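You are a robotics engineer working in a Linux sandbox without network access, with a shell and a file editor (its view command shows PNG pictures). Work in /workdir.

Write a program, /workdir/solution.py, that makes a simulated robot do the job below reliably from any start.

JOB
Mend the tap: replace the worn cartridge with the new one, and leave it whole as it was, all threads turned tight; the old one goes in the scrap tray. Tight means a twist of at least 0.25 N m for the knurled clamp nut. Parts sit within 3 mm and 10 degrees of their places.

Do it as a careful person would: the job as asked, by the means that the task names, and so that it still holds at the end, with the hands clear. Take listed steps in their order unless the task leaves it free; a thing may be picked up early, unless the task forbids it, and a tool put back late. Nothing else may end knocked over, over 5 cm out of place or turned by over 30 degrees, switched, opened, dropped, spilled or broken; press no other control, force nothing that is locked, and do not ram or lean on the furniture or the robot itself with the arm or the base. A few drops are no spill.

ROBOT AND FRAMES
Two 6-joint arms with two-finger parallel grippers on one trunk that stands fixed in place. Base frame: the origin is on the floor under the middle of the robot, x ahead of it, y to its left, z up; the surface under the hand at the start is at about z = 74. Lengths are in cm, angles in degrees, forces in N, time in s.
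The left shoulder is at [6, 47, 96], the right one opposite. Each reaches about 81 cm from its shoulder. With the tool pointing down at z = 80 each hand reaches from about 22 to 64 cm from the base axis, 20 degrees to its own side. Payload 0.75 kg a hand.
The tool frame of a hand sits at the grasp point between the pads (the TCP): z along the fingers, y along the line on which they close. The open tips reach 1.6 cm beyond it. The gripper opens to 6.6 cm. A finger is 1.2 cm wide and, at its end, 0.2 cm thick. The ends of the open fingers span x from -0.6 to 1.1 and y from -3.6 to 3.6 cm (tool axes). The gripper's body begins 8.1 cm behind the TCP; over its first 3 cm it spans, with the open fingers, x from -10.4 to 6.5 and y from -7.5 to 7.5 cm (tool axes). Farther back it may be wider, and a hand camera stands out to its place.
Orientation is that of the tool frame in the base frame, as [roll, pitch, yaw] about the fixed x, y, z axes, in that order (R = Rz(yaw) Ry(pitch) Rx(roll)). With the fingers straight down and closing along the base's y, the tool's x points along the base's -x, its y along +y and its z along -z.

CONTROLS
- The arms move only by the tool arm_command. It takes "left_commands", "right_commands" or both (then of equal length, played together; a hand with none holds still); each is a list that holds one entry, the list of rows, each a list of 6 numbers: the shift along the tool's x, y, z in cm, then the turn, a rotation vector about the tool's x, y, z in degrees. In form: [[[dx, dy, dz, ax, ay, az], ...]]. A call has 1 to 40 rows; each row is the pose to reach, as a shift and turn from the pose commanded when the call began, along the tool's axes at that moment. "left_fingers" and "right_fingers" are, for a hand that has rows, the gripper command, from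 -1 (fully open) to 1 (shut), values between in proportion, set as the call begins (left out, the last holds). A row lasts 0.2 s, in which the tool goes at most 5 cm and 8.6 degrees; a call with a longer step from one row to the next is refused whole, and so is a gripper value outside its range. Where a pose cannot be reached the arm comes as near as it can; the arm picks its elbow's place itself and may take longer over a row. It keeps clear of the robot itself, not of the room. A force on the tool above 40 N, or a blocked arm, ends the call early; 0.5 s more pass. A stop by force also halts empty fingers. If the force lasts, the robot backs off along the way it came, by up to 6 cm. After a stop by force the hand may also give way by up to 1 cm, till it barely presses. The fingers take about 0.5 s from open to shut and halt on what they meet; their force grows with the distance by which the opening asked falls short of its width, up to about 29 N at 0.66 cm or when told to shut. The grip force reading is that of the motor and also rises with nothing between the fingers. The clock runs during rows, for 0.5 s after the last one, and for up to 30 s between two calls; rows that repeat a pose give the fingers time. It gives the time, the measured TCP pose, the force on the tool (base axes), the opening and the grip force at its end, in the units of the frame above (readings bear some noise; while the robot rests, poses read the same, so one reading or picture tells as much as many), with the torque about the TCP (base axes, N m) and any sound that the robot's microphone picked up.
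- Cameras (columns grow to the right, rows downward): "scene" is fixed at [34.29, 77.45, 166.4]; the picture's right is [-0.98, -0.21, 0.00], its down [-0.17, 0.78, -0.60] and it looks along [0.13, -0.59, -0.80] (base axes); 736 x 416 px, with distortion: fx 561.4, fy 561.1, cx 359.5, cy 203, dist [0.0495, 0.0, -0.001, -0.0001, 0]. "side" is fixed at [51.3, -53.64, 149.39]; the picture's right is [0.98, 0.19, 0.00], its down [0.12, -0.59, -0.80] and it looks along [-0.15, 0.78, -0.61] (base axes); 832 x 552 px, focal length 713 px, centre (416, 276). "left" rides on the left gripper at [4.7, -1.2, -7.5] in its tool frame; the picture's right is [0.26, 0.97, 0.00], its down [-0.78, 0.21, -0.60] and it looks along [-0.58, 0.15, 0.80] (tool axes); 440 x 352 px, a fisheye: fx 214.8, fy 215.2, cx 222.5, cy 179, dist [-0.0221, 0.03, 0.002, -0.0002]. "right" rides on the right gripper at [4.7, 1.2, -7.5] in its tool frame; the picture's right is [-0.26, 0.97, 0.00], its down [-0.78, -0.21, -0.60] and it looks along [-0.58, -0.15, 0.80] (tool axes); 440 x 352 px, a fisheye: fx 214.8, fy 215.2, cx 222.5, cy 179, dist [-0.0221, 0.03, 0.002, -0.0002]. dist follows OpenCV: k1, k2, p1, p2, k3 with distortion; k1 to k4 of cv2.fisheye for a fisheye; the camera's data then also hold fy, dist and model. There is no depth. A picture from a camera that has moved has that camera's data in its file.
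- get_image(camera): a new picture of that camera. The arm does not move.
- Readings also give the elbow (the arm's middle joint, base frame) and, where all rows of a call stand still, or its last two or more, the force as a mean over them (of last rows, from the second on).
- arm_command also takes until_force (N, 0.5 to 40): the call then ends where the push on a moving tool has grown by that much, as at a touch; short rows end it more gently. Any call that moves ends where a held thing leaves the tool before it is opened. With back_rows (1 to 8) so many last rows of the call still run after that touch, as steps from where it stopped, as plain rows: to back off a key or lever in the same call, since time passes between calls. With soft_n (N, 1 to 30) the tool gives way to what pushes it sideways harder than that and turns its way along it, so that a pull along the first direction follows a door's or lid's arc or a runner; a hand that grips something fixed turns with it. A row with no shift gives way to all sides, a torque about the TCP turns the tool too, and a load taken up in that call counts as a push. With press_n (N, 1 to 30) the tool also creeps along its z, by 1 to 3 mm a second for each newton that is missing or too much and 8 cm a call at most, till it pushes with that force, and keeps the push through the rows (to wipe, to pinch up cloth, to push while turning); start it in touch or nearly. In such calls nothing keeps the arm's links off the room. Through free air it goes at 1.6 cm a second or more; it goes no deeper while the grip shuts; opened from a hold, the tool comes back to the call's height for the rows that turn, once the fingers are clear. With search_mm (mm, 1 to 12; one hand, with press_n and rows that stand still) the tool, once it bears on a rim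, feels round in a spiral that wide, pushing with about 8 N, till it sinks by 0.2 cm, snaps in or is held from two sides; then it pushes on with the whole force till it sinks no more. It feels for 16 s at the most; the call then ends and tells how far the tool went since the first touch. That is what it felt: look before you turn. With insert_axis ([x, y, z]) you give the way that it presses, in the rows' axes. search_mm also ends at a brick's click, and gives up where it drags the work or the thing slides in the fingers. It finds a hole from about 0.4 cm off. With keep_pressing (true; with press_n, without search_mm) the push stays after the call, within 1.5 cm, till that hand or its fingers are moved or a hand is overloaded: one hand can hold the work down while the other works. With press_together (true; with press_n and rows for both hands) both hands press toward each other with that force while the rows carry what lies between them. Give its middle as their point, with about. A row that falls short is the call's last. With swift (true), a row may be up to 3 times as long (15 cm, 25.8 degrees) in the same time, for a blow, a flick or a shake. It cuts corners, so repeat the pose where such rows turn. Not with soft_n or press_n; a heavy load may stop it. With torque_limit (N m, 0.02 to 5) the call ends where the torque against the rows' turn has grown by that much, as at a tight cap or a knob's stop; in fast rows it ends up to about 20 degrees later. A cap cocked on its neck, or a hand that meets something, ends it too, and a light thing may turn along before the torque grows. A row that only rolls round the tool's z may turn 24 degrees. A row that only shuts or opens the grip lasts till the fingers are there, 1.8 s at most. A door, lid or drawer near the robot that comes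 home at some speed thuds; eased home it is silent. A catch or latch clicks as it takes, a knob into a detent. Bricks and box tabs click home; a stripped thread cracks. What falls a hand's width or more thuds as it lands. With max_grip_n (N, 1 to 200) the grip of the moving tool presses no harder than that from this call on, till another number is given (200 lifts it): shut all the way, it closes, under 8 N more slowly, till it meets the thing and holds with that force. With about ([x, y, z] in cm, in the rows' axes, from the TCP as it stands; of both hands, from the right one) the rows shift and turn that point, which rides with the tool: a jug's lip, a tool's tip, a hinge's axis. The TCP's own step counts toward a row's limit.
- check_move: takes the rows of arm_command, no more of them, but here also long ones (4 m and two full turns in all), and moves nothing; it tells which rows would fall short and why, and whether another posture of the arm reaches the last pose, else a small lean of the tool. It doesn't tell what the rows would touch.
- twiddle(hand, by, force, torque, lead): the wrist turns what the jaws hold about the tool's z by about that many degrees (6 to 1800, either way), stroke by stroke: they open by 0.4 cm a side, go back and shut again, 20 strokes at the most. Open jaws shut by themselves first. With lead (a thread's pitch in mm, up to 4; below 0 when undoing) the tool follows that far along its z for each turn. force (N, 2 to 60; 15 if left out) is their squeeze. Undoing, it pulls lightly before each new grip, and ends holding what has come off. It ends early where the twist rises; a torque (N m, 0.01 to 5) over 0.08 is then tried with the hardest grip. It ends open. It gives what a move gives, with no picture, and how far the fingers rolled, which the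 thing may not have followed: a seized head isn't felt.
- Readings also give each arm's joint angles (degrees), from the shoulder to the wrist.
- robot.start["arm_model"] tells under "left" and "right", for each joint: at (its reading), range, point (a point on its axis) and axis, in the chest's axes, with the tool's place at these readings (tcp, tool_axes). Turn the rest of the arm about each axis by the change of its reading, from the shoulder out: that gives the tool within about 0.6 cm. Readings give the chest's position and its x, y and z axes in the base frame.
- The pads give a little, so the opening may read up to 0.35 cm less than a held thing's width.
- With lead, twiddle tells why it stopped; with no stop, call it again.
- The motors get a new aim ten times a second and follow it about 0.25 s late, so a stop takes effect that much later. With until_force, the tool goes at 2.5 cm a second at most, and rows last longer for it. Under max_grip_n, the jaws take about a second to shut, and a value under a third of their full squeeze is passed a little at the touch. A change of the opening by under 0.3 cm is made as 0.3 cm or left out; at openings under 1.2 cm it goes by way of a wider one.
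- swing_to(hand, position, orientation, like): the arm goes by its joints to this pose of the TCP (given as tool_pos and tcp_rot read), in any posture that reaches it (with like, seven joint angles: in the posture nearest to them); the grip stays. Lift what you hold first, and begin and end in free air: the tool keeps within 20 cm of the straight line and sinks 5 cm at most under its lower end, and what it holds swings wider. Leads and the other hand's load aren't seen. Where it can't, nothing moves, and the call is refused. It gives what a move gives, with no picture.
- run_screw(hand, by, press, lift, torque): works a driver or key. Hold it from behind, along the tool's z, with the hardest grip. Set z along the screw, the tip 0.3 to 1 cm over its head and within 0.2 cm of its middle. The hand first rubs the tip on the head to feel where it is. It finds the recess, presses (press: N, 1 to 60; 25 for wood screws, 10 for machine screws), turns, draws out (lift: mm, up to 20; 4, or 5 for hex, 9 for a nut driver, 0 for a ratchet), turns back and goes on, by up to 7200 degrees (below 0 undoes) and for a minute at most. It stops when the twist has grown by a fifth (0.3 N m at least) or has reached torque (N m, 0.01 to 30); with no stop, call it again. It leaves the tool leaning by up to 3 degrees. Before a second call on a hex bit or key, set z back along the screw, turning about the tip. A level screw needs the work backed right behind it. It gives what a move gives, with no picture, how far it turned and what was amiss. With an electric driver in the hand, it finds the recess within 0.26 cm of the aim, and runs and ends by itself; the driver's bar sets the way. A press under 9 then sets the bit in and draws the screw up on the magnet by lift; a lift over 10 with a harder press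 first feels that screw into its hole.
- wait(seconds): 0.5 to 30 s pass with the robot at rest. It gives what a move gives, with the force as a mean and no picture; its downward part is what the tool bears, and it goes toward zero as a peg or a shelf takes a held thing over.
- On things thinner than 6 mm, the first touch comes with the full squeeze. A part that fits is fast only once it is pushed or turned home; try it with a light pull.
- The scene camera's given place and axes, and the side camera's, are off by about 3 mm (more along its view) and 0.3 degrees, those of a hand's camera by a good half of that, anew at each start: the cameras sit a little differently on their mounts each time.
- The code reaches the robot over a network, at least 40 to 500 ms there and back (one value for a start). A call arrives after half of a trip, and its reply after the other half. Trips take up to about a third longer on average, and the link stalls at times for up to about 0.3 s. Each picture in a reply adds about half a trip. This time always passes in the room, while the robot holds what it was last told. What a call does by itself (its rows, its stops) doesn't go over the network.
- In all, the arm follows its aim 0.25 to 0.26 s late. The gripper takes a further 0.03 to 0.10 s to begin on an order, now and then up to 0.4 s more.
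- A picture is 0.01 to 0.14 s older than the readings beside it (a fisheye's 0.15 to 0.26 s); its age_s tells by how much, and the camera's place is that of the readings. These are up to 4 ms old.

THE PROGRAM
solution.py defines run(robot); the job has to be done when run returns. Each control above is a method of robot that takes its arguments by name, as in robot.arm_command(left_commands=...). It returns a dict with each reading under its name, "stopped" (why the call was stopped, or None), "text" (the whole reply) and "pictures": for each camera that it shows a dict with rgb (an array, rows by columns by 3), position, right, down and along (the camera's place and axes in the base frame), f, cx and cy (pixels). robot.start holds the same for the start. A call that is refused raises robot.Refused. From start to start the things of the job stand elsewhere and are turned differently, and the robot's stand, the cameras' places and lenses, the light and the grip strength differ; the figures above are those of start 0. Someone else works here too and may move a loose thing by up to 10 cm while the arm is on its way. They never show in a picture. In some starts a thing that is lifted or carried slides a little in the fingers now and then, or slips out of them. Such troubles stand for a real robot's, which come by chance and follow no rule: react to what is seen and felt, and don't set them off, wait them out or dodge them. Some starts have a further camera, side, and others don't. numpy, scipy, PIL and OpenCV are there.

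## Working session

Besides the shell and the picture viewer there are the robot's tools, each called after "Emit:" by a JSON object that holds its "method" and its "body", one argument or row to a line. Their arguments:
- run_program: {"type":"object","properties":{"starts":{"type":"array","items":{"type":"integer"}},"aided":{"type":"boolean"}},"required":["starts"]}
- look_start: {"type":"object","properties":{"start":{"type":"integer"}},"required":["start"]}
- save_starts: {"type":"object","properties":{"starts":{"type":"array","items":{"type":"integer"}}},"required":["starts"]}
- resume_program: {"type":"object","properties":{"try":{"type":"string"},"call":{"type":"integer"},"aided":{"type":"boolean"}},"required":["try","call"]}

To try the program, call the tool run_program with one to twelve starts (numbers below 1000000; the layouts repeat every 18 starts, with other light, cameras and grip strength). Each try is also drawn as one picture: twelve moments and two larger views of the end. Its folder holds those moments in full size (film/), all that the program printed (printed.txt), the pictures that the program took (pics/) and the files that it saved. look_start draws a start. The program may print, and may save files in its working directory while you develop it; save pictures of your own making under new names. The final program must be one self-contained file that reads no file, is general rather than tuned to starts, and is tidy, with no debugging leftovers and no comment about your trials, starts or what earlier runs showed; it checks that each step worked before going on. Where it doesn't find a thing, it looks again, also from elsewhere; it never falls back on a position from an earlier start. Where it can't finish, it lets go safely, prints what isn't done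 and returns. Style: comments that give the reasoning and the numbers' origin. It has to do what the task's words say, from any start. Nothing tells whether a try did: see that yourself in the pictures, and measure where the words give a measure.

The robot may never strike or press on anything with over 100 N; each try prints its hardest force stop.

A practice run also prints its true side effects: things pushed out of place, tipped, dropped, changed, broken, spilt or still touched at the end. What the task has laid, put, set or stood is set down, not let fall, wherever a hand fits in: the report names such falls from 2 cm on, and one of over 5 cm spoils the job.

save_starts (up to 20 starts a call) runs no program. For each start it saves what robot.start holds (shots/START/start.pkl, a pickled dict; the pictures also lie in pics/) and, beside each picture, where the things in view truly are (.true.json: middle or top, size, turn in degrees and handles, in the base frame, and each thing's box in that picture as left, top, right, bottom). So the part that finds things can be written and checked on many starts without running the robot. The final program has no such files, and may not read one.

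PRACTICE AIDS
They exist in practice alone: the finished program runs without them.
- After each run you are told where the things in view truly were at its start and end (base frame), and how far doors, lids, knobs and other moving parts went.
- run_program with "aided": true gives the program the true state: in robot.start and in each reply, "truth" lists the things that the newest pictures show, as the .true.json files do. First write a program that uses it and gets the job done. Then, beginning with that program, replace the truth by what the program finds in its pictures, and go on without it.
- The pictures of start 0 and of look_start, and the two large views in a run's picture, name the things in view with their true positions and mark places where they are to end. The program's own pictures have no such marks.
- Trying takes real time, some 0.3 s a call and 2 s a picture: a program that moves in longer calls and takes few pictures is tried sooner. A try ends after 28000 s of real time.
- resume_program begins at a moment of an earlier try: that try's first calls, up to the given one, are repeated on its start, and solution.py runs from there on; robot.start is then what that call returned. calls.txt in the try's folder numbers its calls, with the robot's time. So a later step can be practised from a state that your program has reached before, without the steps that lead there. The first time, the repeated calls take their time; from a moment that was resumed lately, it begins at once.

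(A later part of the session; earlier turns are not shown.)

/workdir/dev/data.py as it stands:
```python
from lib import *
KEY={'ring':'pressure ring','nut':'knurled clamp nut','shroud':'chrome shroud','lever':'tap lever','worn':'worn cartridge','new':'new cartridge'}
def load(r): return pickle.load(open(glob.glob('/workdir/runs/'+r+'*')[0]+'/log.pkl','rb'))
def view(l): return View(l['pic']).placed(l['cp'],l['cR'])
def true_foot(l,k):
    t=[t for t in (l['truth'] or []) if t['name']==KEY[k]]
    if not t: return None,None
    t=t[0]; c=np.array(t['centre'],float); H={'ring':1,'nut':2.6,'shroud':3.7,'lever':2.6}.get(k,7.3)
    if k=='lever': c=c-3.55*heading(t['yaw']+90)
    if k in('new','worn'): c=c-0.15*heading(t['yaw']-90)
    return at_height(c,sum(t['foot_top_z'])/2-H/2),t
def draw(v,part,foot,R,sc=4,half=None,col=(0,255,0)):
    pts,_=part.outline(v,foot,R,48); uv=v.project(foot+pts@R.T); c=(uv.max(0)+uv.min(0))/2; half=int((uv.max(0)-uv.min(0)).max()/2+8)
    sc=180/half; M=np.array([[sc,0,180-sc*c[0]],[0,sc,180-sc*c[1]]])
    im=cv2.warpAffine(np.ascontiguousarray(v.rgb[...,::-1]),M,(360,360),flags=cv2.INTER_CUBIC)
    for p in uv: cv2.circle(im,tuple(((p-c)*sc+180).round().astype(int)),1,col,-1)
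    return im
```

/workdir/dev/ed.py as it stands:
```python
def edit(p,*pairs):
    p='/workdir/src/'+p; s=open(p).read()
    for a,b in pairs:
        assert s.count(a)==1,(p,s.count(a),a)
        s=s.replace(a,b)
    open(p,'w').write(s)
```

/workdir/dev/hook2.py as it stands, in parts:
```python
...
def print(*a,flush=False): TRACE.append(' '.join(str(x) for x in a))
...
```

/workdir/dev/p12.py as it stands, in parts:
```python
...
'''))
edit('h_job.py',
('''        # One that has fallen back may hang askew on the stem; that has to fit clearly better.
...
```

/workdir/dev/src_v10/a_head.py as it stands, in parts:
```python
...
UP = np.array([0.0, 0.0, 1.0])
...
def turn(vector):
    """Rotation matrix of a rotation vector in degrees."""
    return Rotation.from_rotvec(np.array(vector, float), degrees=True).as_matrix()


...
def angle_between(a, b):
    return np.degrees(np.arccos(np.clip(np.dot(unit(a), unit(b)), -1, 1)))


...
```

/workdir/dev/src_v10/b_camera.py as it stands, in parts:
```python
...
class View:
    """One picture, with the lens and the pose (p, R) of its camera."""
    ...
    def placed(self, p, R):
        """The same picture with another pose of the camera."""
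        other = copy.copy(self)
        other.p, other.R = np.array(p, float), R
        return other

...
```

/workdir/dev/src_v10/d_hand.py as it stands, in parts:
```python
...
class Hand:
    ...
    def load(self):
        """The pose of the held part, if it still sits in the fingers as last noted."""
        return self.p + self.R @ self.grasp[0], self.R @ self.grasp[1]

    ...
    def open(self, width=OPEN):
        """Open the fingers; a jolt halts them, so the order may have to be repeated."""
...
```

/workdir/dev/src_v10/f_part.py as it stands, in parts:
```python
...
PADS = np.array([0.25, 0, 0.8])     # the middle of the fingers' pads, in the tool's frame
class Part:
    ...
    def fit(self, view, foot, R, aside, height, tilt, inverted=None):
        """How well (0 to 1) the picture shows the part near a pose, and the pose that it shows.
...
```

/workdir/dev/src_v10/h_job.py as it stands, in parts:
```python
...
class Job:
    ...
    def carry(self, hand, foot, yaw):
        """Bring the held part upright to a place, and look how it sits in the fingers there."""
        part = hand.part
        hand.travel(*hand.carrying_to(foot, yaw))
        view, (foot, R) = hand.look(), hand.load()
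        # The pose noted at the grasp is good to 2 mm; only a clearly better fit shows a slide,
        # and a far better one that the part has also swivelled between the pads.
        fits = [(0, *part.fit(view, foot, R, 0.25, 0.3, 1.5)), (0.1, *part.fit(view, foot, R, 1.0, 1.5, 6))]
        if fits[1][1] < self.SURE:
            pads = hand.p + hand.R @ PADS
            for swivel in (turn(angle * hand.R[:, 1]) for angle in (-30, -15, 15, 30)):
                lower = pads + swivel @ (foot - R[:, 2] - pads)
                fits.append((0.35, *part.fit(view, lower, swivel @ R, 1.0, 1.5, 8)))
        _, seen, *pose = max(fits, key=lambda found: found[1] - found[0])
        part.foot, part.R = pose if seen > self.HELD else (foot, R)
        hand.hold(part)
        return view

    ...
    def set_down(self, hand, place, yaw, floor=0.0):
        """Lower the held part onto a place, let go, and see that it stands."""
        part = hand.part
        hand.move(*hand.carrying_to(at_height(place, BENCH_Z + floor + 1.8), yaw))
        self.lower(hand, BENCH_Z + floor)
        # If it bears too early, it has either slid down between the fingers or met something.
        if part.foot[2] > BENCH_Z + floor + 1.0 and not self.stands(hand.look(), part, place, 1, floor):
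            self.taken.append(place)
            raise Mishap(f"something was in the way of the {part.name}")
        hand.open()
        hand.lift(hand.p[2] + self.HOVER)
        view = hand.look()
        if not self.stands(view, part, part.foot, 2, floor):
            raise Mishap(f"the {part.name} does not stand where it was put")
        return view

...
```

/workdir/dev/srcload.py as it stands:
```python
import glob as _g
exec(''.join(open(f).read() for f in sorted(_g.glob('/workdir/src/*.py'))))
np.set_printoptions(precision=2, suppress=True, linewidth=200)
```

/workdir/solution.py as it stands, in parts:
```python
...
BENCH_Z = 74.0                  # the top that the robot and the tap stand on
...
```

```bash
cd /workdir; grep -n "does not stand where it was" -B12 -A16 runs/049_start90/trace.txt | cut -c1-200; grep -n "forced alarm" -A14 runs/049_start90/trace.txt | cut -c1-200 | grep -v "^--" | head -60
```

```text
99-    fit 33 pressure q 0.95 [42.15 53.74 74.05] d [0.01 0.02 0.03] tilt 0.1 yaw -52.5 T [41.4, 53.2] y-144 t0 z74.0
100-    grip left 0 calls 8 w 3.69 j6 0 held [-0.    0.01  1.66] F [-5.5  1.2  5.8]
101-> put_on pressure ring n 233 t 469 wall 558
102-    fit 34 pressure q 0.81 [49.61 25.43 93.8 ] d [0.   0.04 0.04] tilt 2.6 yaw 2.2 T [49.0, 25.1] y-92 t3 z93.5
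103-    fit 34 pressure q 0.84 [49.61 25.44 93.79] d [0.01 0.05 0.04] tilt 3.4 yaw 2.2 T [49.0, 25.1] y-92 t3 z93.5
104-    press 4   4s d [-0.06 -0.13 -2.19] F [ 0.7 -0.7  1.4] | anchored d [-0.04  0.   -0.03] F [ 2.4 -0.2 -2. ] foot [49.63 25.29 87.2 ] w 3.66
105-    press 7  {'search_mm': 4} 19s d [-0.14  0.   -0.39] F [-5.3  4.4  8.6] | anchored d [0.   0.   0.01] F [ 2.3 -0.8  1.4] foot [49.53 25.28 86.82] w 3.66
106-> check_seat pressure ring n 249 t 513 wall 614
107-    fit 35 pressure q 0.78 [49.46 25.28 86.89] d [-0.15 -0.07  0.07] tilt 0.4 yaw 1.1 T [48.9, 25.0] y-93 t2 z86.6
108-> pick_up clamp nut n 251 t 515 wall 617
109-    fit 36 clamp nu q 0.00 [33.72 43.37 74.  ] d [ 1.53 -2.02  0.  ] tilt 0.1 yaw -134.8 T [23.2, 45.4] y-92 t0 z74.0
110-    fit 36 clamp nu q 0.00 [23.85 45.99 74.02] d [-8.35  0.6   0.02] tilt 0.1 yaw -134.8 T [23.2, 45.4] y-92 t0 z74.0
111:the clamp nut does not stand where it was; trying again
112-> recover clamp nut n 255 t 524 wall 624
113-> retrieve clamp nut n 256 t 527 wall 625
114-> seek clamp nut n 256 t 527 wall 625
115-    fit 37 clamp nu q 0.00 [37.96 40.83 74.  ] d [ 5.76 -4.56  0.  ] tilt 0.1 yaw 0.0 T [23.2, 45.4] y-92 t0 z74.0
116-    fit 37 clamp nu-INV q 0.00 [37.87 42.07 74.01] d [ 5.67 -3.33  0.01] tilt 0.1 yaw -0.0 T [23.2, 45.4] y-92 t0 z74.0
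117-    lying 37 clamp nu q 0.00 [38.68 40.72 76.46] head 69 T [23.2, 45.4] y-92 t0 z74.0
118-    changes [(24, 47), (47, 43), (36, 38), (60, 42), (58, 35), (36, -6), (61, -42), (58, -12)]
119-    fit 38 clamp nu q 1.00 [23.83 45.93 74.07] d [-0.17 -1.07  0.07] tilt 0.0 yaw 0.0 T [23.2, 45.4] y-92 t0 z74.0
120-    fit 38 clamp nu-INV q 0.61 [23.81 45.93 74.06] d [-0.19 -1.07  0.06] tilt 0.2 yaw 0.0 T [23.2, 45.4] y-92 t0 z74.0
121-    lying 38 clamp nu q 0.00 [20.16 40.67 76.46] head 179 T [23.2, 45.4] y-92 t0 z74.0
122-> pick_up clamp nut n 264 t 540 wall 638
123-    fit 39 clamp nu q 0.99 [23.83 45.94 74.07] d [0.   0.02 0.07] tilt 0.1 yaw -0.0 T [23.2, 45.4] y-92 t0 z74.0
124-    fit 40 clamp nu q 0.91 [23.81 45.9  74.22] d [-0.03 -0.05  0.15] tilt 0.3 yaw -0.0 T [23.2, 45.4] y-92 t0 z74.0
125-    grip left -15 calls 8 w 4.86 j6 0 held [-0.11  0.04  2.2 ] F [ 0.4 -0.3  5.5]
126-> stand_aside clamp nut n 277 t 560 wall 652
127-    fit 41 clamp nu q 0.89 [34.67 46.03 94.01] d [ 0.03 -0.01  0.21] tilt 1.8 yaw 3.5 T [34.0, 45.4] y-89 t2 z93.6
150:forced alarm; trying again
151-> recover clamp nut n 327 t 666 wall 766
152-> take_off clamp nut n 328 t 669 wall 768
153-    fit 49 clamp nu q 0.88 [49.6  25.33 86.34] d [-0.01 -0.01  0.14] tilt 0.1 yaw 67.1 T [49.0, 25.0] y-26 t0 z86.1
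154-    press 8 up  4s d [-0.36  0.12  0.76] F [ 1.5 -1.2 -4.3] | anchored d [ 0.07 -0.04 -0.08] F [ 6.3 -2.3  0.6] foot [49.25 25.45 86.78] w 4.83
155-    press 30 up  4s d [-0.33  0.11  4.95] F [ 0.1 -1.  -3.8] | anchored d [-0.05  0.04 -0.17] F [ 4. -3.  0.] foot [48.79 25.63 91.56] w 4.83
156-> stand_aside clamp nut n 343 t 691 wall 795
157-    fit 51 clamp nu q 0.94 [34.71 46.19 93.83] d [-0.07 -0.04  0.17] tilt 1.0 yaw -109.1 T [34.1, 45.6] y157 t2 z93.5
158-    fit 51 clamp nu q 0.95 [34.65 46.17 93.89] d [-0.14 -0.06  0.23] tilt 1.8 yaw -109.1 T [34.1, 45.6] y157 t2 z93.5
159-> set_down clamp nut n 347 t 699 wall 809
160-    press 3   5s d [-0.04  0.   -1.27] F [1.6 0.2 0.6] | anchored d [-0.02  0.01 -0.01] F [ 1.3  0.7 -2.3] foot [32.13 46.09 74.8 ] w 4.83
161-    press 3   5s d [ 0.14  0.05 -0.53] F [ 1.6 -0.1  4.4] | anchored d [-0.01 -0.01  0.01] F [ 0.9 -0.7  0.7] foot [32.27 46.13 74.28] w 4.83
162-    press 3   5s d [ 0.08 -0.02  0.  ] F [-0.5  0.6  5.3] | anchored d [-0.01  0.    0.01] F [ 0.4 -2.1  0.6] foot [32.35 46.11 74.29] w 4.83
163-    fit 52 clamp nu q 0.93 [32.21 45.58 74.04] d [-0.14 -0.53  0.04] tilt 0.3 yaw -108.4 T [31.5, 45.1] y156 t0 z74.0
164-    fit 53 pressure q 0.51 [49.34 25.52 88.11] d [-0.26  0.17  1.21] tilt 0.1 yaw 1.1 T [48.6, 25.1] y-97 t27 z87.3
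276:forced alarm; trying again
277-> recover clamp nut n 445 t 925 wall 1113
278-> take_off clamp nut n 446 t 928 wall 1115
279-    fit 68 clamp nu q 0.85 [49.62 25.33 86.3 ] d [ 0.01 -0.01  0.1 ] tilt 0.2 yaw -41.2 T [49.0, 25.0] y-139 t0 z86.1
280-    press 8 up  4s d [-0.33  0.05  0.93] F [ 2.2 -0.3 -4.6] | anchored d [ 0.    0.   -0.11] F [ 6.  -3.5  0.8] foot [49.21 25.43 86.92] w 4.83
281-    press 30 up  4s d [-0.21  0.09  4.97] F [ 1.2 -1.6 -4.4] | anchored d [-0.04  0.01 -0.05] F [ 2.3 -2.3 -1.1] foot [48.89 25.55 91.84] w 4.83
282-> stand_aside clamp nut n 462 t 951 wall 1142
283-    fit 70 clamp nu q 0.93 [34.61 46.02 93.86] d [-0.07 -0.06  0.21] tilt 1.2 yaw 142.5 T [34.0, 45.4] y45 t2 z93.5
284-    fit 70 clamp nu q 0.93 [34.57 46.01 93.89] d [-0.11 -0.07  0.24] tilt 1.7 yaw 142.5 T [34.0, 45.4] y45 t2 z93.5
285-> set_down clamp nut n 465 t 958 wall 1154
286-    press 3   5s d [-0.03 -0.02 -1.29] F [1.2 0.6 1.4] | anchored d [-0.05  0.01 -0.01] F [ 1.9  0.4 -1.3] foot [32.06 46.05 74.77] w 4.83
287-    press 3   5s d [ 0.1   0.04 -0.45] F [ 0.4 -0.9 -0.7] | anchored d [-0.02 -0.01  0.01] F [ 0.8  0.6 -1.6] foot [32.15 46.08 74.33] w 4.83
288-    press 3   5s d [-0.01  0.01 -0.01] F [-1.7 -0.7  5.6] | anchored d [0. 0. 0.] F [ 0.4 -0.8  1.7] foot [32.14 46.09 74.32] w 4.83
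289-    fit 71 clamp nu q 0.82 [32.07 45.58 74.05] d [-0.07 -0.51  0.05] tilt 0.2 yaw 143.0 T [31.4, 45.1] y43 t0 z74.0
290-    fit 72 pressure q 0.59 [49.45 25.51 88.21] d [-0.16  0.16  1.3 ] tilt 0.1 yaw 90.4 T [48.8, 25.1] y-3 t20 z87.5
415:forced alarm; trying again
416-> recover clamp nut n 600 t 1268 wall 1491
417-> take_off clamp nut n 601 t 1270 wall 1492
418-    fit 89 clamp nu q 0.71 [49.57 25.27 85.91] d [-0.04 -0.07 -0.29] tilt 0.2 yaw -148.4 T [49.0, 25.0] y107 t0 z85.5
419-    press 8 up  4s d [-0.03 -0.01  0.03] F [ 5.3 -2.1 -8.8] | anchored d [ 0.01  0.   -0.01] F [ 5.8 -2.6 -4.3] foot [49.58 25.34 86.12] w 4.83
420-    roll 320.0 -> 319.0 Mz -0.1 p [49.55 25.53 88.06] F [ 4.3 -1.7  1.1] w 4.83
421-    press 8 up  4s d [-0.02  0.    0.02] F [ 6.8 -4.  -5.5] | anchored d [0.   0.01 0.  ] F [ 4.3 -2.   0.1] foot [49.59 25.35 86.12] w 4.83
422-    roll 320.0 -> 319.1 Mz -0.07 p [49.54 25.55 88.14] F [ 4.1 -2.5  1.6] w 4.86
423-    press 8 up  4s d [-0.03  0.01  0.05] F [ 4.3 -1.4 -4.9] | anchored d [ 0.01  0.   -0.01] F [ 6.3 -2.5  0.7] foot [49.58 25.36 86.14] w 4.86
424-    roll 320.0 -> 318.8 Mz -0.09 p [49.5  25.61 88.32] F [ 3.5 -1.9  3.3] w 4.86
425-    press 8 up  4s d [-0.07  0.01  0.08] F [ 5.2 -2.5 -6. ] | anchored d [ 0.01  0.01 -0.02] F [ 1.7 -0.9 -0.8] foot [49.54 25.36 86.16] w 4.86
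426-    roll 320.0 -> 319.0 Mz -0.1 p [49.37 25.72 88.48] F [ 4.2 -1.7  1.7] w 4.83
427-    press 8 up  4s d [-0.03  0.    0.03] F [ 7.2 -3.2 -5.1] | anchored d [ 0.01  0.01 -0.01] F [ 3.5 -2.  -1.2] foot [49.59 25.36 86.12] w 4.83
428-    roll 320.0 -> 319.3 Mz -0.01 p [49.36 25.67 88.63] F [ 4.5 -2.4  0.9] w 4.83
429-    press 8 up  4s d [-0.35  0.15  1.31] F [ 2.3 -1.3 -5.2] | anchored d [ 0.01  0.04 -0.11] F [ 5.5 -2.  -0.8] foot [49.22 25.57 87.29] w 4.83
```

```bash
cd /workdir/dev; cat > sw.py <<'EOF'
import sys,pickle,glob
exec(open('/workdir/dev/srcload.py').read())
KEY={'Ring':'pressure ring','Nut':'knurled clamp nut','Shroud':'chrome shroud','Lever':'tap lever','WornCartridge':'worn cartridge','NewCartridge':'new cartridge'}
out=[]
for run in sys.argv[2:]:
  for f in sorted(glob.glob(f'/workdir/runs/{run}_*/log.pkl')):
    L=pickle.load(open(f,'rb'))
    for i,e in enumerate(L):
        fs=e.get('fits',[])
        if len(fs)<2 or len(fs[0])!=9 or not (fs[0][3]==0.25 and fs[1][3]==1.0): continue
        name,foot,R=fs[0][:3]
        t=[t for t in e['truth'] or [] if t['name']==KEY[name]]
        if not t: continue
        tt=t[0]['tilt']; part=globals()[name](); part.inverted=tt>120
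        if part.inverted: tt=180-tt
        if fs[1][6]>=0.7 and tt<8: out.append((f,i,name,tt,None)); continue
        v=View(e['pic']).placed(e['cp'],e['cR'])
        fits=[part.fit(v,foot,R,0.25,0.3,1.5),part.fit(v,foot,R,1.0,1.5,6)]
        pads=e['p']+e['R']@PADS
        for sw in (turn(a*e['R'][:,1]) for a in (-30,-15,15,30)):
            fits.append(part.fit(v,pads+sw@(foot-R[:,2]-pads),sw@R,1.0,1.5,8))
        r=[(q,angle_between(Q[:,2],UP),ft[2]-foot[2]) for q,ft,Q in fits]
        out.append((f,i,name,tt,r,t[0]['foot_top_z'][0]-foot[2]))
pickle.dump(out,open(sys.argv[1],'wb'))
EOF
(timeout 550 python3 sw.py /tmp/swa.pkl 036 041 047 048 049 &  timeout 550 python3 sw.py /tmp/swb.pkl 028 044 045; wait) 2>&1 | tail
cat > sw2.py <<'EOF'
import pickle,numpy as np
o=pickle.load(open('/tmp/swa.pkl','rb'))+pickle.load(open('/tmp/swb.pkl','rb'))
print(len(o),sum(x[4] is not None for x in o))
rows=[]
for x in o:
    if x[4] is None: continue
    r=x[4]; base=max(r[0][0],r[1][0]-0.1); b=max(r[2:]); rows.append((b[0]-base,x,b))
for d,x,b in sorted(rows,key=lambda r:-r[0]):
    if d>0.03 or x[3]>7: print('%.2f'%d,x[0][14:25],x[1],x[2][:6],'true tilt',x[3],'dz %.1f'%x[5],'| n %.2f w %.2f (t%.0f dz %.1f) | sw %.2f t%.0f dz %.1f'%(x[4][0][0],*x[4][1],*b))
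EOF
python3 sw2.py
```

```text
603 143
0.32 049_start82 108 Ring true tilt 16 dz -0.8 | n 0.56 w 0.66 (t1 dz -0.4) | sw 0.89 t17 dz -0.2
0.31 049_start82 13 Lever true tilt 12 dz -2.8 | n 0.49 w 0.57 (t5 dz -1.1) | sw 0.80 t10 dz -1.0
0.30 048_start86 73 Ring true tilt 24 dz -1.0 | n 0.45 w 0.56 (t2 dz 0.1) | sw 0.76 t32 dz 0.0
0.29 049_start90 58 Ring true tilt 24 dz -1.0 | n 0.55 w 0.65 (t3 dz -0.7) | sw 0.84 t30 dz 0.1
0.26 049_start90 77 Ring true tilt 18 dz -1.0 | n 0.57 w 0.64 (t3 dz -0.5) | sw 0.83 t28 dz -0.0
0.26 049_start82 11 Lever true tilt 12 dz -2.8 | n 0.45 w 0.54 (t4 dz -0.7) | sw 0.71 t11 dz -1.0
0.25 045_start12 20 Ring true tilt 29 dz -0.7 | n 0.50 w 0.53 (t3 dz 0.4) | sw 0.75 t33 dz 0.4
0.24 049_start82 9 Lever true tilt 13 dz -2.9 | n 0.55 w 0.56 (t0 dz -0.4) | sw 0.79 t13 dz -0.9
0.22 049_start82 15 Lever true tilt 11 dz -2.6 | n 0.47 w 0.68 (t4 dz -0.9) | sw 0.79 t11 dz -0.9
0.21 048_start82 66 Ring true tilt 14 dz -0.6 | n 0.53 w 0.58 (t0 dz 0.3) | sw 0.74 t15 dz -0.1
0.19 047_start86 26 WornCa true tilt 2 dz -0.1 | n 0.57 w 0.60 (t6 dz -0.0) | sw 0.76 t26 dz 0.6
0.17 045_start14 62 WornCa true tilt 2 dz -0.0 | n 0.52 w 0.52 (t4 dz -0.1) | sw 0.69 t27 dz 0.7
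0.16 048_start86 41 WornCa true tilt 2 dz -0.0 | n 0.52 w 0.58 (t3 dz 0.3) | sw 0.69 t26 dz 0.7
0.16 044_start8/ 19 Ring true tilt 26 dz -0.4 | n 0.38 w 0.46 (t1 dz 0.5) | sw 0.53 t15 dz 0.1
0.11 045_start9/ 20 Ring true tilt 13 dz -0.3 | n 0.57 w 0.67 (t3 dz 0.1) | sw 0.68 t15 dz 0.1
0.10 045_start4/ 244 Lever true tilt 1 dz 0.1 | n 0.38 w 0.64 (t1 dz 0.0) | sw 0.65 t0 dz 0.1
0.10 028_start32 23 WornCa true tilt 1 dz 0.1 | n 0.58 w 0.59 (t1 dz 0.3) | sw 0.68 t28 dz 0.8
0.10 045_start6/ 20 Ring true tilt 12 dz -0.1 | n 0.59 w 0.64 (t4 dz 0.1) | sw 0.69 t15 dz 0.1
0.10 049_start82 7 Lever true tilt 22 dz -4.2 | n 0.44 w 0.52 (t4 dz -0.9) | sw 0.54 t1 dz -1.0
0.08 044_start7/ 28 Ring true tilt 12 dz -0.6 | n 0.52 w 0.61 (t3 dz -0.3) | sw 0.60 t16 dz -0.1
0.06 028_start30 30 NewCar true tilt 1 dz -0.0 | n 0.57 w 0.62 (t1 dz 0.1) | sw 0.62 t12 dz -0.7
0.05 044_start1/ 60 NewCar true tilt 1 dz 0.1 | n 0.56 w 0.65 (t2 dz 0.2) | sw 0.61 t13 dz 0.4
0.04 048_start82 50 Ring true tilt 18 dz -0.7 | n 0.58 w 0.54 (t1 dz -0.4) | sw 0.63 t16 dz 0.0
0.04 044_start5/ 35 NewCar true tilt 1 dz -0.1 | n 0.55 w 0.57 (t0 dz 0.3) | sw 0.59 t12 dz 0.2
0.03 044_start8/ 26 WornCa true tilt 1 dz -0.0 | n 0.59 w 0.62 (t1 dz 0.2) | sw 0.62 t6 dz -0.1
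0.03 047_start87 24 WornCa true tilt 2 dz -0.0 | n 0.52 w 0.60 (t5 dz 0.1) | sw 0.55 t27 dz 1.1
0.02 048_start82 92 Shroud true tilt 8 dz -0.7 | n 0.53 w 0.77 (t6 dz -0.1) | sw 0.68 t9 dz -0.0
```

```bash
cd /workdir/dev; cat > p14.py <<'EOF'
from ed import edit
edit('h_job.py',
('''        # The pose noted at the grasp is good to 2 mm; only a clearly better fit shows a slide,
        # and a far better one that the part has also swivelled between the pads.
        fits = [(0, *part.fit(view, foot, R, 0.25, 0.3, 1.5)), (0.1, *part.fit(view, foot, R, 1.0, 1.5, 6))]
''','''        # The pose noted at the grasp is good to 2 mm; only a clearly better fit shows a slide,
        # or that the part has swivelled between the pads.  A cartridge's many edges invite chance fits.
        fits = [(0.0, *part.fit(view, foot, R, 0.25, 0.3, 1.5)),
                (0.1, *part.fit(view, foot, R, 1.0, 1.5, 6))]
'''),
('''                fits.append((0.35, *part.fit(view, lower, swivel @ R, 1.0, 1.5, 8)))
''','''                fits.append((0.3 if part.matt else 0.15, *part.fit(view, lower, swivel @ R, 1.0, 1.5, 8)))
'''),
('''        # If it bears too early, it has either slid down between the fingers or met something.
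        if part.foot[2] > BENCH_Z + floor + 1.0 and''','''        # If it bears too early, it has either slid down between the fingers or met something;
        # the tray's rim and the parts are all over 2 cm high.
        if part.foot[2] > BENCH_Z + floor + 1.6 and'''))
EOF
python3 p14.py; rm -rf src_v10; cp -r ../src src_v10; ./mk.sh; cp ../solution.py solution_050.py; awk 'length>107' ../src/*.py; python3 -m pyflakes ../solution.py 2>&1 | head
```

```text
2078 ../solution.py
python3.13: No module named pyflakes
```

Emit:
{"method": "run_program", "body": {
  "starts": [94,95,96,97,98,99,100,101,102,103,104,105]
}}

```text
start 94: the program ran to its end; ended at 783 s after 402 calls; force stops 1, the hardest at 40 N; side effects: none; picture: runs/050_start94/film.png
truly, at the start (base frame, cm): new cartridge middle [39.7, -3.1, 77.6], turned 104.0 degrees; chrome shroud middle [49.0, 15.0, 87.0], turned -90.0 degrees; tap lever middle [52.6, 15.0, 90.2], turned -90.0 degrees; mixer scrap top [52.0, -6.2, 74.4], turned 140.0 degrees; scrap tray middle [52.0, -6.2, 75.2], turned 140.0 degrees
truly, at the end (base frame, cm): new cartridge middle [48.9, 15.0, 86.9], turned -91.0 degrees; chrome shroud middle [49.0, 15.0, 87.0], turned -88.0 degrees; tap lever middle [52.5, 15.0, 90.2], turned -91.0 degrees; worn cartridge middle [52.4, -5.5, 78.0], turned 144.0 degrees; mixer scrap top [52.0, -6.2, 74.4], turned 140.0 degrees
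The tap is mended, and the worn cartridge is in the scrap tray.

start 95: the program ran to its end; ended at 783 s after 402 calls; force stops 0; side effects: none; picture: runs/050_start95/film.png
truly, at the start (base frame, cm): new cartridge middle [58.1, -3.1, 77.6], turned 28.0 degrees; chrome shroud middle [49.0, 15.0, 87.0], turned -90.0 degrees; tap lever middle [52.6, 15.0, 90.2], turned -90.0 degrees; mixer scrap top [52.5, -20.4, 74.4], turned -103.0 degrees; scrap tray middle [52.5, -20.4, 75.2], turned -103.0 degrees
truly, at the end (base frame, cm): new cartridge middle [48.9, 15.0, 86.9], turned -90.0 degrees; chrome shroud middle [49.0, 15.0, 87.0], turned -83.0 degrees; tap lever middle [52.6, 15.0, 90.2], turned -90.0 degrees; worn cartridge middle [53.1, -19.7, 78.0], turned 135.0 degrees; mixer scrap top [52.5, -20.4, 74.4], turned -103.0 degrees
The tap is mended, and the worn cartridge is in the scrap tray.

start 96: the program ran to its end; ended at 448 s after 205 calls; force stops 0; side effects: none; picture: runs/050_start96/film.png
truly, at the start (base frame, cm): new cartridge middle [54.3, 4.8, 77.6], turned -84.0 degrees; chrome shroud middle [49.0, 25.0, 87.0], turned -90.0 degrees; tap lever middle [52.6, 25.0, 90.2], turned -90.0 degrees; mixer scrap top [45.3, -6.5, 74.4], turned -152.0 degrees; scrap tray middle [45.3, -6.5, 75.2], turned -152.0 degrees
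truly, at the end (base frame, cm): new cartridge middle [54.3, 4.8, 77.6], turned -84.0 degrees; pressure ring middle [30.6, 45.7, 74.5], turned -160.0 degrees; knurled clamp nut middle [41.0, 53.9, 75.3], turned -55.0 degrees; chrome shroud middle [34.9, 35.5, 75.9], turned -175.0 degrees; tap lever middle [44.1, 43.8, 75.3], turned -90.0 degrees; worn cartridge middle [45.9, -5.5, 78.0], turned 147.0 degrees; mixer scrap top [45.3, -6.5, 74.4], turned -152.0 degrees
Stopped: the worn cartridge did not get to the tray.  Not done: scrapping the worn cartridge, finding the notch, fitting the new cartridge, fitting the pressure ring, fitting the clamp nut, fitting the shroud, fitting the lever.

start 97: the program ran to its end; ended at 894 s after 447 calls; force stops 0; side effects: none; picture: runs/050_start97/film.png
truly, at the start (base frame, cm): new cartridge middle [47.9, -4.9, 77.6], turned -100.0 degrees; chrome shroud middle [49.0, 15.0, 87.0], turned -90.0 degrees; tap lever middle [52.6, 15.0, 90.2], turned -90.0 degrees; mixer scrap top [51.0, -17.6, 74.4], turned -101.0 degrees; scrap tray middle [51.0, -17.6, 75.2], turned -101.0 degrees
truly, at the end (base frame, cm): new cartridge middle [48.9, 15.0, 86.9], turned -90.0 degrees; chrome shroud middle [49.0, 15.0, 87.0], turned -87.0 degrees; tap lever middle [52.6, 15.0, 90.2], turned -89.0 degrees; worn cartridge middle [51.5, -17.0, 78.0], turned 136.0 degrees; mixer scrap top [51.0, -17.6, 74.4], turned -101.0 degrees
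the shroud does not stand where it was; trying again
The tap is mended, and the worn cartridge is in the scrap tray.

start 98: the program ran to its end; ended at 770 s after 374 calls; force stops 0; side effects: none; picture: runs/050_start98/film.png
truly, at the start (base frame, cm): new cartridge middle [35.1, -2.9, 77.6], turned -114.0 degrees; chrome shroud middle [49.0, 15.0, 87.0], turned -90.0 degrees; tap lever middle [52.6, 15.0, 90.2], turned -90.0 degrees; mixer scrap top [63.5, -9.2, 74.4], turned -120.0 degrees
truly, at the end (base frame, cm): new cartridge middle [48.9, 15.0, 86.9], turned -91.0 degrees; chrome shroud middle [49.0, 15.0, 87.0], turned -81.0 degrees; tap lever middle [52.6, 15.0, 90.2], turned -90.0 degrees; worn cartridge middle [64.4, -8.6, 78.0], turned 163.0 degrees; mixer scrap top [63.5, -9.2, 74.4], turned -120.0 degrees
The tap is mended, and the worn cartridge is in the scrap tray.

start 99: the program ran to its end; ended at 1013 s after 438 calls; force stops 0; side effects: none; picture: runs/050_start99/film.png
truly, at the start (base frame, cm): new cartridge middle [46.9, -19.4, 77.6], turned -151.0 degrees; chrome shroud middle [49.0, 15.0, 87.0], turned -90.0 degrees; tap lever middle [52.6, 15.0, 90.2], turned -90.0 degrees; mixer scrap top [49.6, -5.9, 74.4], turned 120.0 degrees; scrap tray middle [49.6, -5.9, 75.2], turned 120.0 degrees
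truly, at the end (base frame, cm): new cartridge middle [48.9, 15.0, 86.9], turned -92.0 degrees; chrome shroud middle [49.0, 15.0, 87.0], turned -84.0 degrees; tap lever middle [52.5, 15.1, 90.2], turned -88.0 degrees; worn cartridge middle [49.9, -5.4, 78.0], turned 145.0 degrees; mixer scrap top [49.6, -5.9, 74.4], turned 120.0 degrees
the shroud did not find its way in; trying again
The tap is mended, and the worn cartridge is in the scrap tray.

start 100: the program ran to its end; ended at 976 s after 405 calls; force stops 1, the hardest at 40 N; side effects: none; picture: runs/050_start100/film.png
truly, at the start (base frame, cm): new cartridge middle [55.1, -5.8, 77.6], turned -132.0 degrees; chrome shroud middle [49.0, 15.0, 87.0], turned -90.0 degrees; tap lever middle [52.6, 15.0, 90.2], turned -90.0 degrees; mixer scrap top [54.4, -19.0, 74.4], turned -94.0 degrees; scrap tray middle [54.4, -19.0, 75.2], turned -94.0 degrees
truly, at the end (base frame, cm): chrome shroud middle [49.0, 15.0, 87.0], turned -90.0 degrees; tap lever middle [52.6, 15.0, 90.2], turned -90.0 degrees; worn cartridge middle [54.7, -18.6, 78.0], turned 132.0 degrees; mixer scrap top [54.4, -19.0, 74.4], turned -94.0 degrees
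The tap is mended, and the worn cartridge is in the scrap tray.

start 101: the program ran to its end; ended at 520 s after 237 calls; force stops 0; side effects: none; picture: runs/050_start101/film.png
truly, at the start (base frame, cm): new cartridge middle [58.3, 11.7, 77.6], turned -111.0 degrees; chrome shroud middle [49.0, 25.0, 87.0], turned -90.0 degrees; tap lever middle [52.6, 25.0, 90.2], turned -90.0 degrees; mixer scrap top [47.0, -2.1, 74.4], turned -79.0 degrees; scrap tray middle [47.0, -2.1, 75.2], turned -79.0 degrees
truly, at the end (base frame, cm): new cartridge middle [58.3, 11.7, 77.6], turned -111.0 degrees; pressure ring middle [49.0, 25.0, 87.1], turned -98.0 degrees; knurled clamp nut middle [33.4, 37.9, 75.3], turned -107.0 degrees; chrome shroud middle [33.7, 48.5, 75.9], turned -151.0 degrees; tap lever middle [45.8, 44.5, 75.3], turned -83.0 degrees; worn cartridge middle [48.8, 25.0, 87.0], turned -89.0 degrees; mixer scrap top [47.0, -2.1, 74.4], turned -79.0 degrees
the pressure ring slipped; trying again
the pressure ring was not gripped; trying again
the pressure ring slipped; trying again
the pressure ring slipped; trying again
the pressure ring was not gripped; trying again
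the pressure ring was not gripped; trying again
the pressure ring was not gripped; trying again
the pressure ring was not gripped; trying again
Stopped: the pressure ring could not be handled.  Not done: taking off the pressure ring, scrapping the worn cartridge, finding the notch, fitting the new cartridge, fitting the pressure ring, fitting the clamp nut, fitting the shroud, fitting the lever.

start 102: the program ran to its end; ended at 711 s after 373 calls; force stops 0; side effects: none; picture: runs/050_start102/film.png
truly, at the start (base frame, cm): new cartridge middle [35.8, -1.0, 77.6], turned 3.0 degrees; chrome shroud middle [49.0, 25.0, 87.0], turned -90.0 degrees; tap lever middle [52.6, 25.0, 90.2], turned -90.0 degrees; mixer scrap top [53.5, 7.1, 74.4], turned -39.0 degrees; scrap tray middle [53.5, 7.1, 75.2], turned -39.0 degrees
truly, at the end (base frame, cm): new cartridge middle [48.9, 25.0, 86.9], turned -90.0 degrees; chrome shroud middle [49.0, 25.0, 87.0], turned -91.0 degrees; tap lever middle [52.5, 25.1, 90.2], turned -89.0 degrees; worn cartridge middle [52.6, 8.3, 78.0], turned 170.0 degrees; mixer scrap top [53.5, 7.1, 74.4], turned -39.0 degrees
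The tap is mended, and the worn cartridge is in the scrap tray.

start 103: the program ran to its end; ended at 816 s after 373 calls; force stops 0; side effects: none; picture: runs/050_start103/film.png
truly, at the start (base frame, cm): new cartridge middle [41.4, 0.0, 77.6], turned -100.0 degrees; chrome shroud middle [49.0, 25.0, 87.0], turned -90.0 degrees; tap lever middle [52.6, 25.0, 90.2], turned -90.0 degrees; mixer scrap top [54.1, 2.0, 74.4], turned -145.0 degrees; scrap tray middle [54.1, 2.0, 75.2], turned -145.0 degrees
truly, at the end (base frame, cm): new cartridge middle [48.9, 25.0, 86.9], turned -90.0 degrees; chrome shroud middle [49.0, 25.0, 87.0], turned -92.0 degrees; tap lever middle [52.6, 24.9, 90.2], turned -91.0 degrees; worn cartridge middle [54.9, 1.8, 78.0], turned 135.0 degrees; mixer scrap top [54.1, 2.0, 74.4], turned -145.0 degrees
The tap is mended, and the worn cartridge is in the scrap tray.

start 104: the program ran to its end; ended at 932 s after 411 calls; force stops 0; side effects: none; picture: runs/050_start104/film.png
truly, at the start (base frame, cm): new cartridge middle [42.0, 5.2, 77.6], turned 106.0 degrees; chrome shroud middle [49.0, 20.0, 87.0], turned -90.0 degrees; tap lever middle [52.6, 20.0, 90.2], turned -90.0 degrees; mixer scrap top [56.3, 1.4, 74.4], turned -34.0 degrees; scrap tray middle [56.3, 1.4, 75.2], turned -34.0 degrees
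truly, at the end (base frame, cm): new cartridge middle [48.9, 20.0, 86.9], turned -90.0 degrees; chrome shroud middle [49.0, 20.0, 87.0], turned -97.0 degrees; tap lever middle [52.5, 19.9, 90.2], turned -91.0 degrees; worn cartridge middle [55.7, 2.4, 78.0], turned 141.0 degrees; mixer scrap top [56.3, 1.4, 74.4], turned -34.0 degrees
the shroud did not find its way in; trying again
The tap is mended, and the worn cartridge is in the scrap tray.

start 105: the program ran to its end; ended at 467 s after 214 calls; force stops 0; side effects: none; picture: runs/050_start105/film.png
truly, at the start (base frame, cm): new cartridge middle [40.1, 6.0, 77.6], turned 96.0 degrees; chrome shroud middle [54.0, 25.0, 87.0], turned -90.0 degrees; tap lever middle [57.6, 25.0, 90.2], turned -90.0 degrees; mixer scrap top [52.1, 4.1, 74.4], turned 174.0 degrees; scrap tray middle [52.1, 4.1, 75.2], turned 174.0 degrees
truly, at the end (base frame, cm): new cartridge middle [40.1, 6.0, 77.6], turned 96.0 degrees; knurled clamp nut middle [39.5, 34.0, 75.3], turned -96.0 degrees; chrome shroud middle [46.0, 51.9, 75.9], turned -152.0 degrees; tap lever middle [49.2, 42.0, 75.3], turned -92.0 degrees; worn cartridge middle [52.5, 3.5, 78.0], turned 161.0 degrees; mixer scrap top [52.1, 4.0, 74.4], turned 174.0 degrees
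the pressure ring was not gripped; trying again
Stopped: the worn cartridge did not get to the tray.  Not done: scrapping the worn cartridge, finding the notch, fitting the new cartridge, fitting the pressure ring, fitting the clamp nut, fitting the shroud, fitting the lever.
```

```bash
cd /workdir; cat dev/off.py; cat dev/sheet.py; ls runs/050_start96 runs/050_start96/pics | head -80; tail -50 runs/050_start96/calls.txt | cut -c1-200
```

```text
from data import *
from PIL import Image
def pic(f):
    d=json.load(open(f[:-3]+'json')); d['rgb']=np.array(Image.open(f).convert('RGB')); return d
class Off:
    def __init__(s,run):
        s.run=run=glob.glob('/workdir/runs/'+run)[0]
        sc=sorted(glob.glob(run+'/pics/*_scene.png'))[:2]; s0=View(pic(sc[0])); views=[View(pic(sc[1])).placed(s0.p,s0.R),s0]
        b=s.b=Bench(); block=next(x for x in map(find_block,views) if x is not None)
        b.hide_tap(block,4.5)
        for v in views: b.add(v)
        top=at_height(block,LEVER_TOP); dots=[]
        s.files={int(f.split('/')[-1].split('_')[0]):f for f in glob.glob(run+'/pics/*_left.png')+glob.glob(run+'/pics/*_right.png')}
        for i,n in enumerate(sorted(s.files)[1:7]):
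            v,sc=b.match(View(pic(s.files[n])),1.5,3); d=find_dots(v,top,5 if i==0 else 1) if i<5 else None; b.add(v)
            if d is not None: top=v.hit(d,LEVER_TOP).mean(0); dots.append((len(b.views)-1,d)); b.hide_tap(top,3.5)
        b.adjust(); o=np.array([b.views[i].p for i,d in dots]); r=np.array([b.views[i].rays(d) for i,d in dots])
        top=(meet(o,r[:,0])+meet(o,r[:,1]))/2; s.tap=at_height(top,BENCH_Z); b.rescale((LEVER_TOP-BENCH_Z)/(top[2]-BENCH_Z),s.tap); s.scene=b.views[0]
    def view(s,n): return s.b.match(View(pic(s.files[n])),1.5,3)[0]
import sys,glob
from PIL import Image, ImageDraw
run,a,b=sys.argv[1],int(sys.argv[2]),int(sys.argv[3]); out=sys.argv[4] if len(sys.argv)>4 else 'v/a.png'
fs=sorted(glob.glob(f'/workdir/runs/{run}/pics/*_left.png')+glob.glob(f'/workdir/runs/{run}/pics/*_right.png'))
sel=[f for f in fs if a<=int(f.split('/')[-1].split('_')[0])<=b]
n=6; w,h=330,264
W=Image.new('RGB',(w*n,h*((len(sel)+n-1)//n)))
for i,f in enumerate(sel):
    im=Image.open(f).convert('RGB').resize((w,h),Image.LANCZOS); ImageDraw.Draw(im).text((5,5),f.split('/')[-1],fill=(255,255,0)); W.paste(im,(w*(i%n),h*(i//n)))
W.save('/workdir/'+out); print(len(sel))
runs/050_start96:
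calls.txt
film
film.png
pics
printed.txt
solution.py

runs/050_start96/pics:
000_left.json
000_left.png
000_right.json
000_right.png
000_scene.json
000_scene.png
000_side.json
000_side.png
004_scene.json
004_scene.png
007_left.json
007_left.png
011_left.json
011_left.png
015_left.json
015_left.png
019_left.json
019_left.png
023_left.json
023_left.png
027_left.json
027_left.png
031_left.json
031_left.png
043_left.json
043_left.png
051_left.json
051_left.png
056_left.json
056_left.png
070_left.json
070_left.png
080_left.json
080_left.png
085_left.json
085_left.png
087_left.json
087_left.png
127_left.json
127_left.png
137_left.json
137_left.png
141_left.json
141_left.png
155_left.json
155_left.png
164_left.json
164_left.png
168_left.json
168_left.png
182_left.json
182_left.png
188_left.json
188_left.png
195_right.json
195_right.png
202_right.json
202_right.png
210_right.json
210_right.png
214_right.json
214_right.png
218_scene.json
218_scene.png
221_right.json
221_right.png
225_right.json
225_right.png
229_scene.json
229_scene.png
232_right.json
156 316.6 s arm_command
157 323.2 s arm_command
158 331.2 s arm_command
159 333.4 s arm_command
160 333.5 s get_image
161 335.8 s arm_command
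162 336.8 s arm_command
163 337.8 s arm_command
164 338.8 s arm_command
165 339.8 s arm_command
166 340.8 s arm_command
167 340.9 s get_image
168 342.5 s arm_command
169 344.1 s arm_command
170 345.3 s arm_command
171 347.5 s arm_command
172 349.9 s arm_command
173 352.1 s arm_command
174 352.2 s get_image
175 356.8 s arm_command
176 358.0 s arm_command
177 360.2 s arm_command
178 360.3 s get_image
179 364.8 s arm_command
180 371.4 s arm_command
181 371.5 s get_image
182 378.6 s arm_command
183 380.8 s arm_command
184 380.9 s get_image
185 385.7 s arm_command
186 386.9 s arm_command
187 389.1 s arm_command
188 389.2 s get_image
189 393.9 s arm_command
190 400.5 s arm_command
191 400.6 s get_image
192 407.7 s arm_command
193 409.9 s arm_command
194 410.0 s get_image
195 413.2 s arm_command
196 419.8 s arm_command
197 420.6 s swing_to
198 427.2 s arm_command
199 428.1 s swing_to
200 434.6 s arm_command
201 435.5 s swing_to
202 436.9 s arm_command
203 438.5 s arm_command
204 440.9 s arm_command
205 447.6 s arm_command
```

View /workdir/runs/050_start96/film.png

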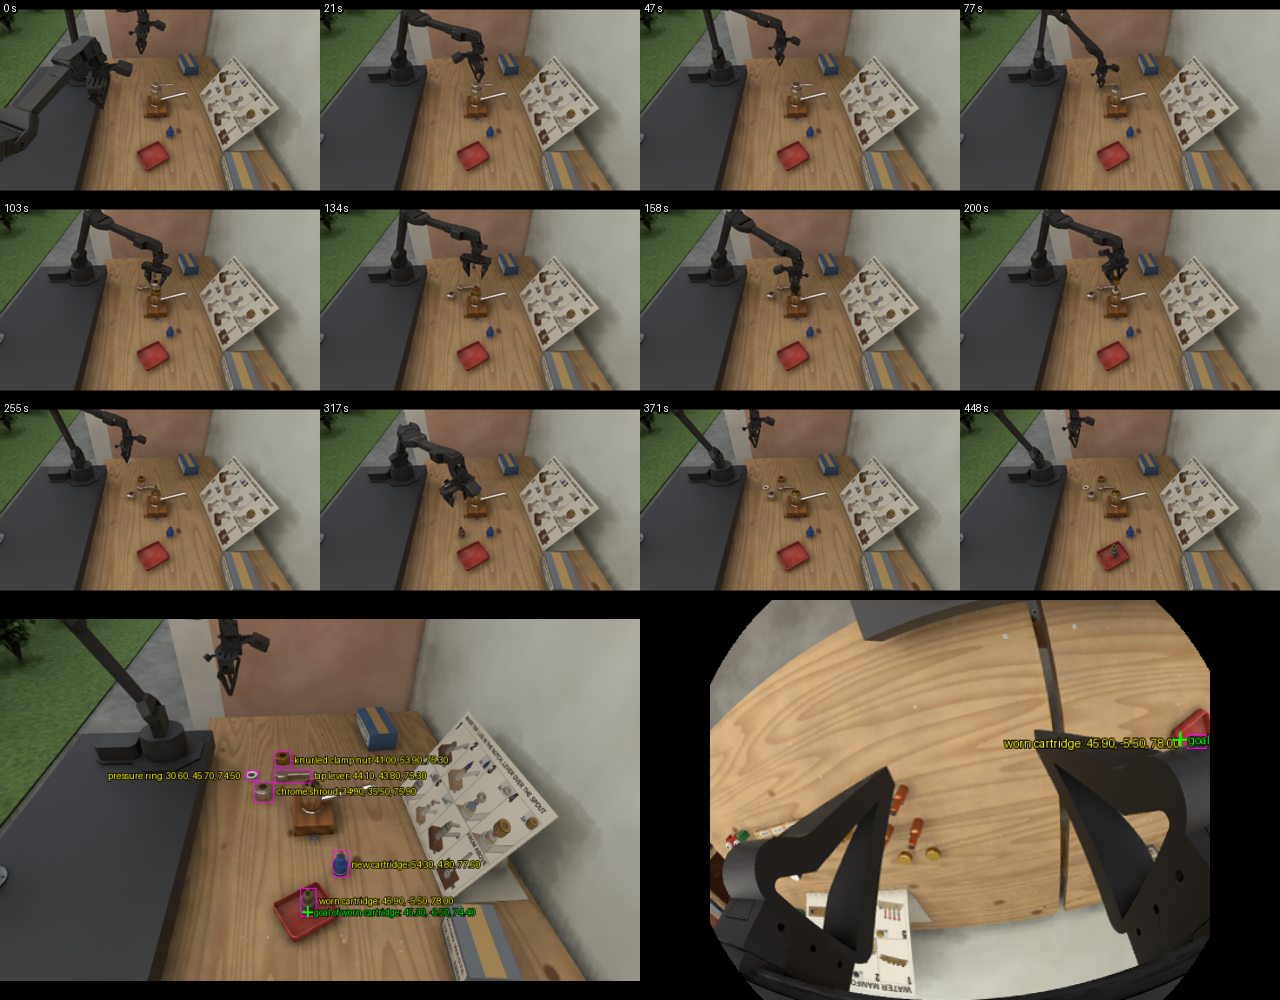

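```bash
cd /workdir/dev; python3 sheet.py 050_start96 182 260; ls ../runs/050_start96/pics | grep png | tail -16; python3 sheet.py 050_start105 130 260 v/b.png;  ls ../runs/050_start105/pics | grep png | tail -22
```

```text
9
137_left.png
141_left.png
155_left.png
164_left.png
168_left.png
182_left.png
188_left.png
195_right.png
202_right.png
210_right.png
214_right.png
218_scene.png
221_right.png
225_right.png
229_scene.png
232_right.png
15
072_left.png
082_left.png
087_left.png
089_left.png
129_left.png
138_left.png
143_left.png
154_left.png
168_left.png
177_left.png
182_left.png
194_left.png
203_left.png
205_left.png
212_left.png
219_left.png
223_left.png
227_scene.png
230_left.png
234_left.png
238_scene.png
241_left.png
```

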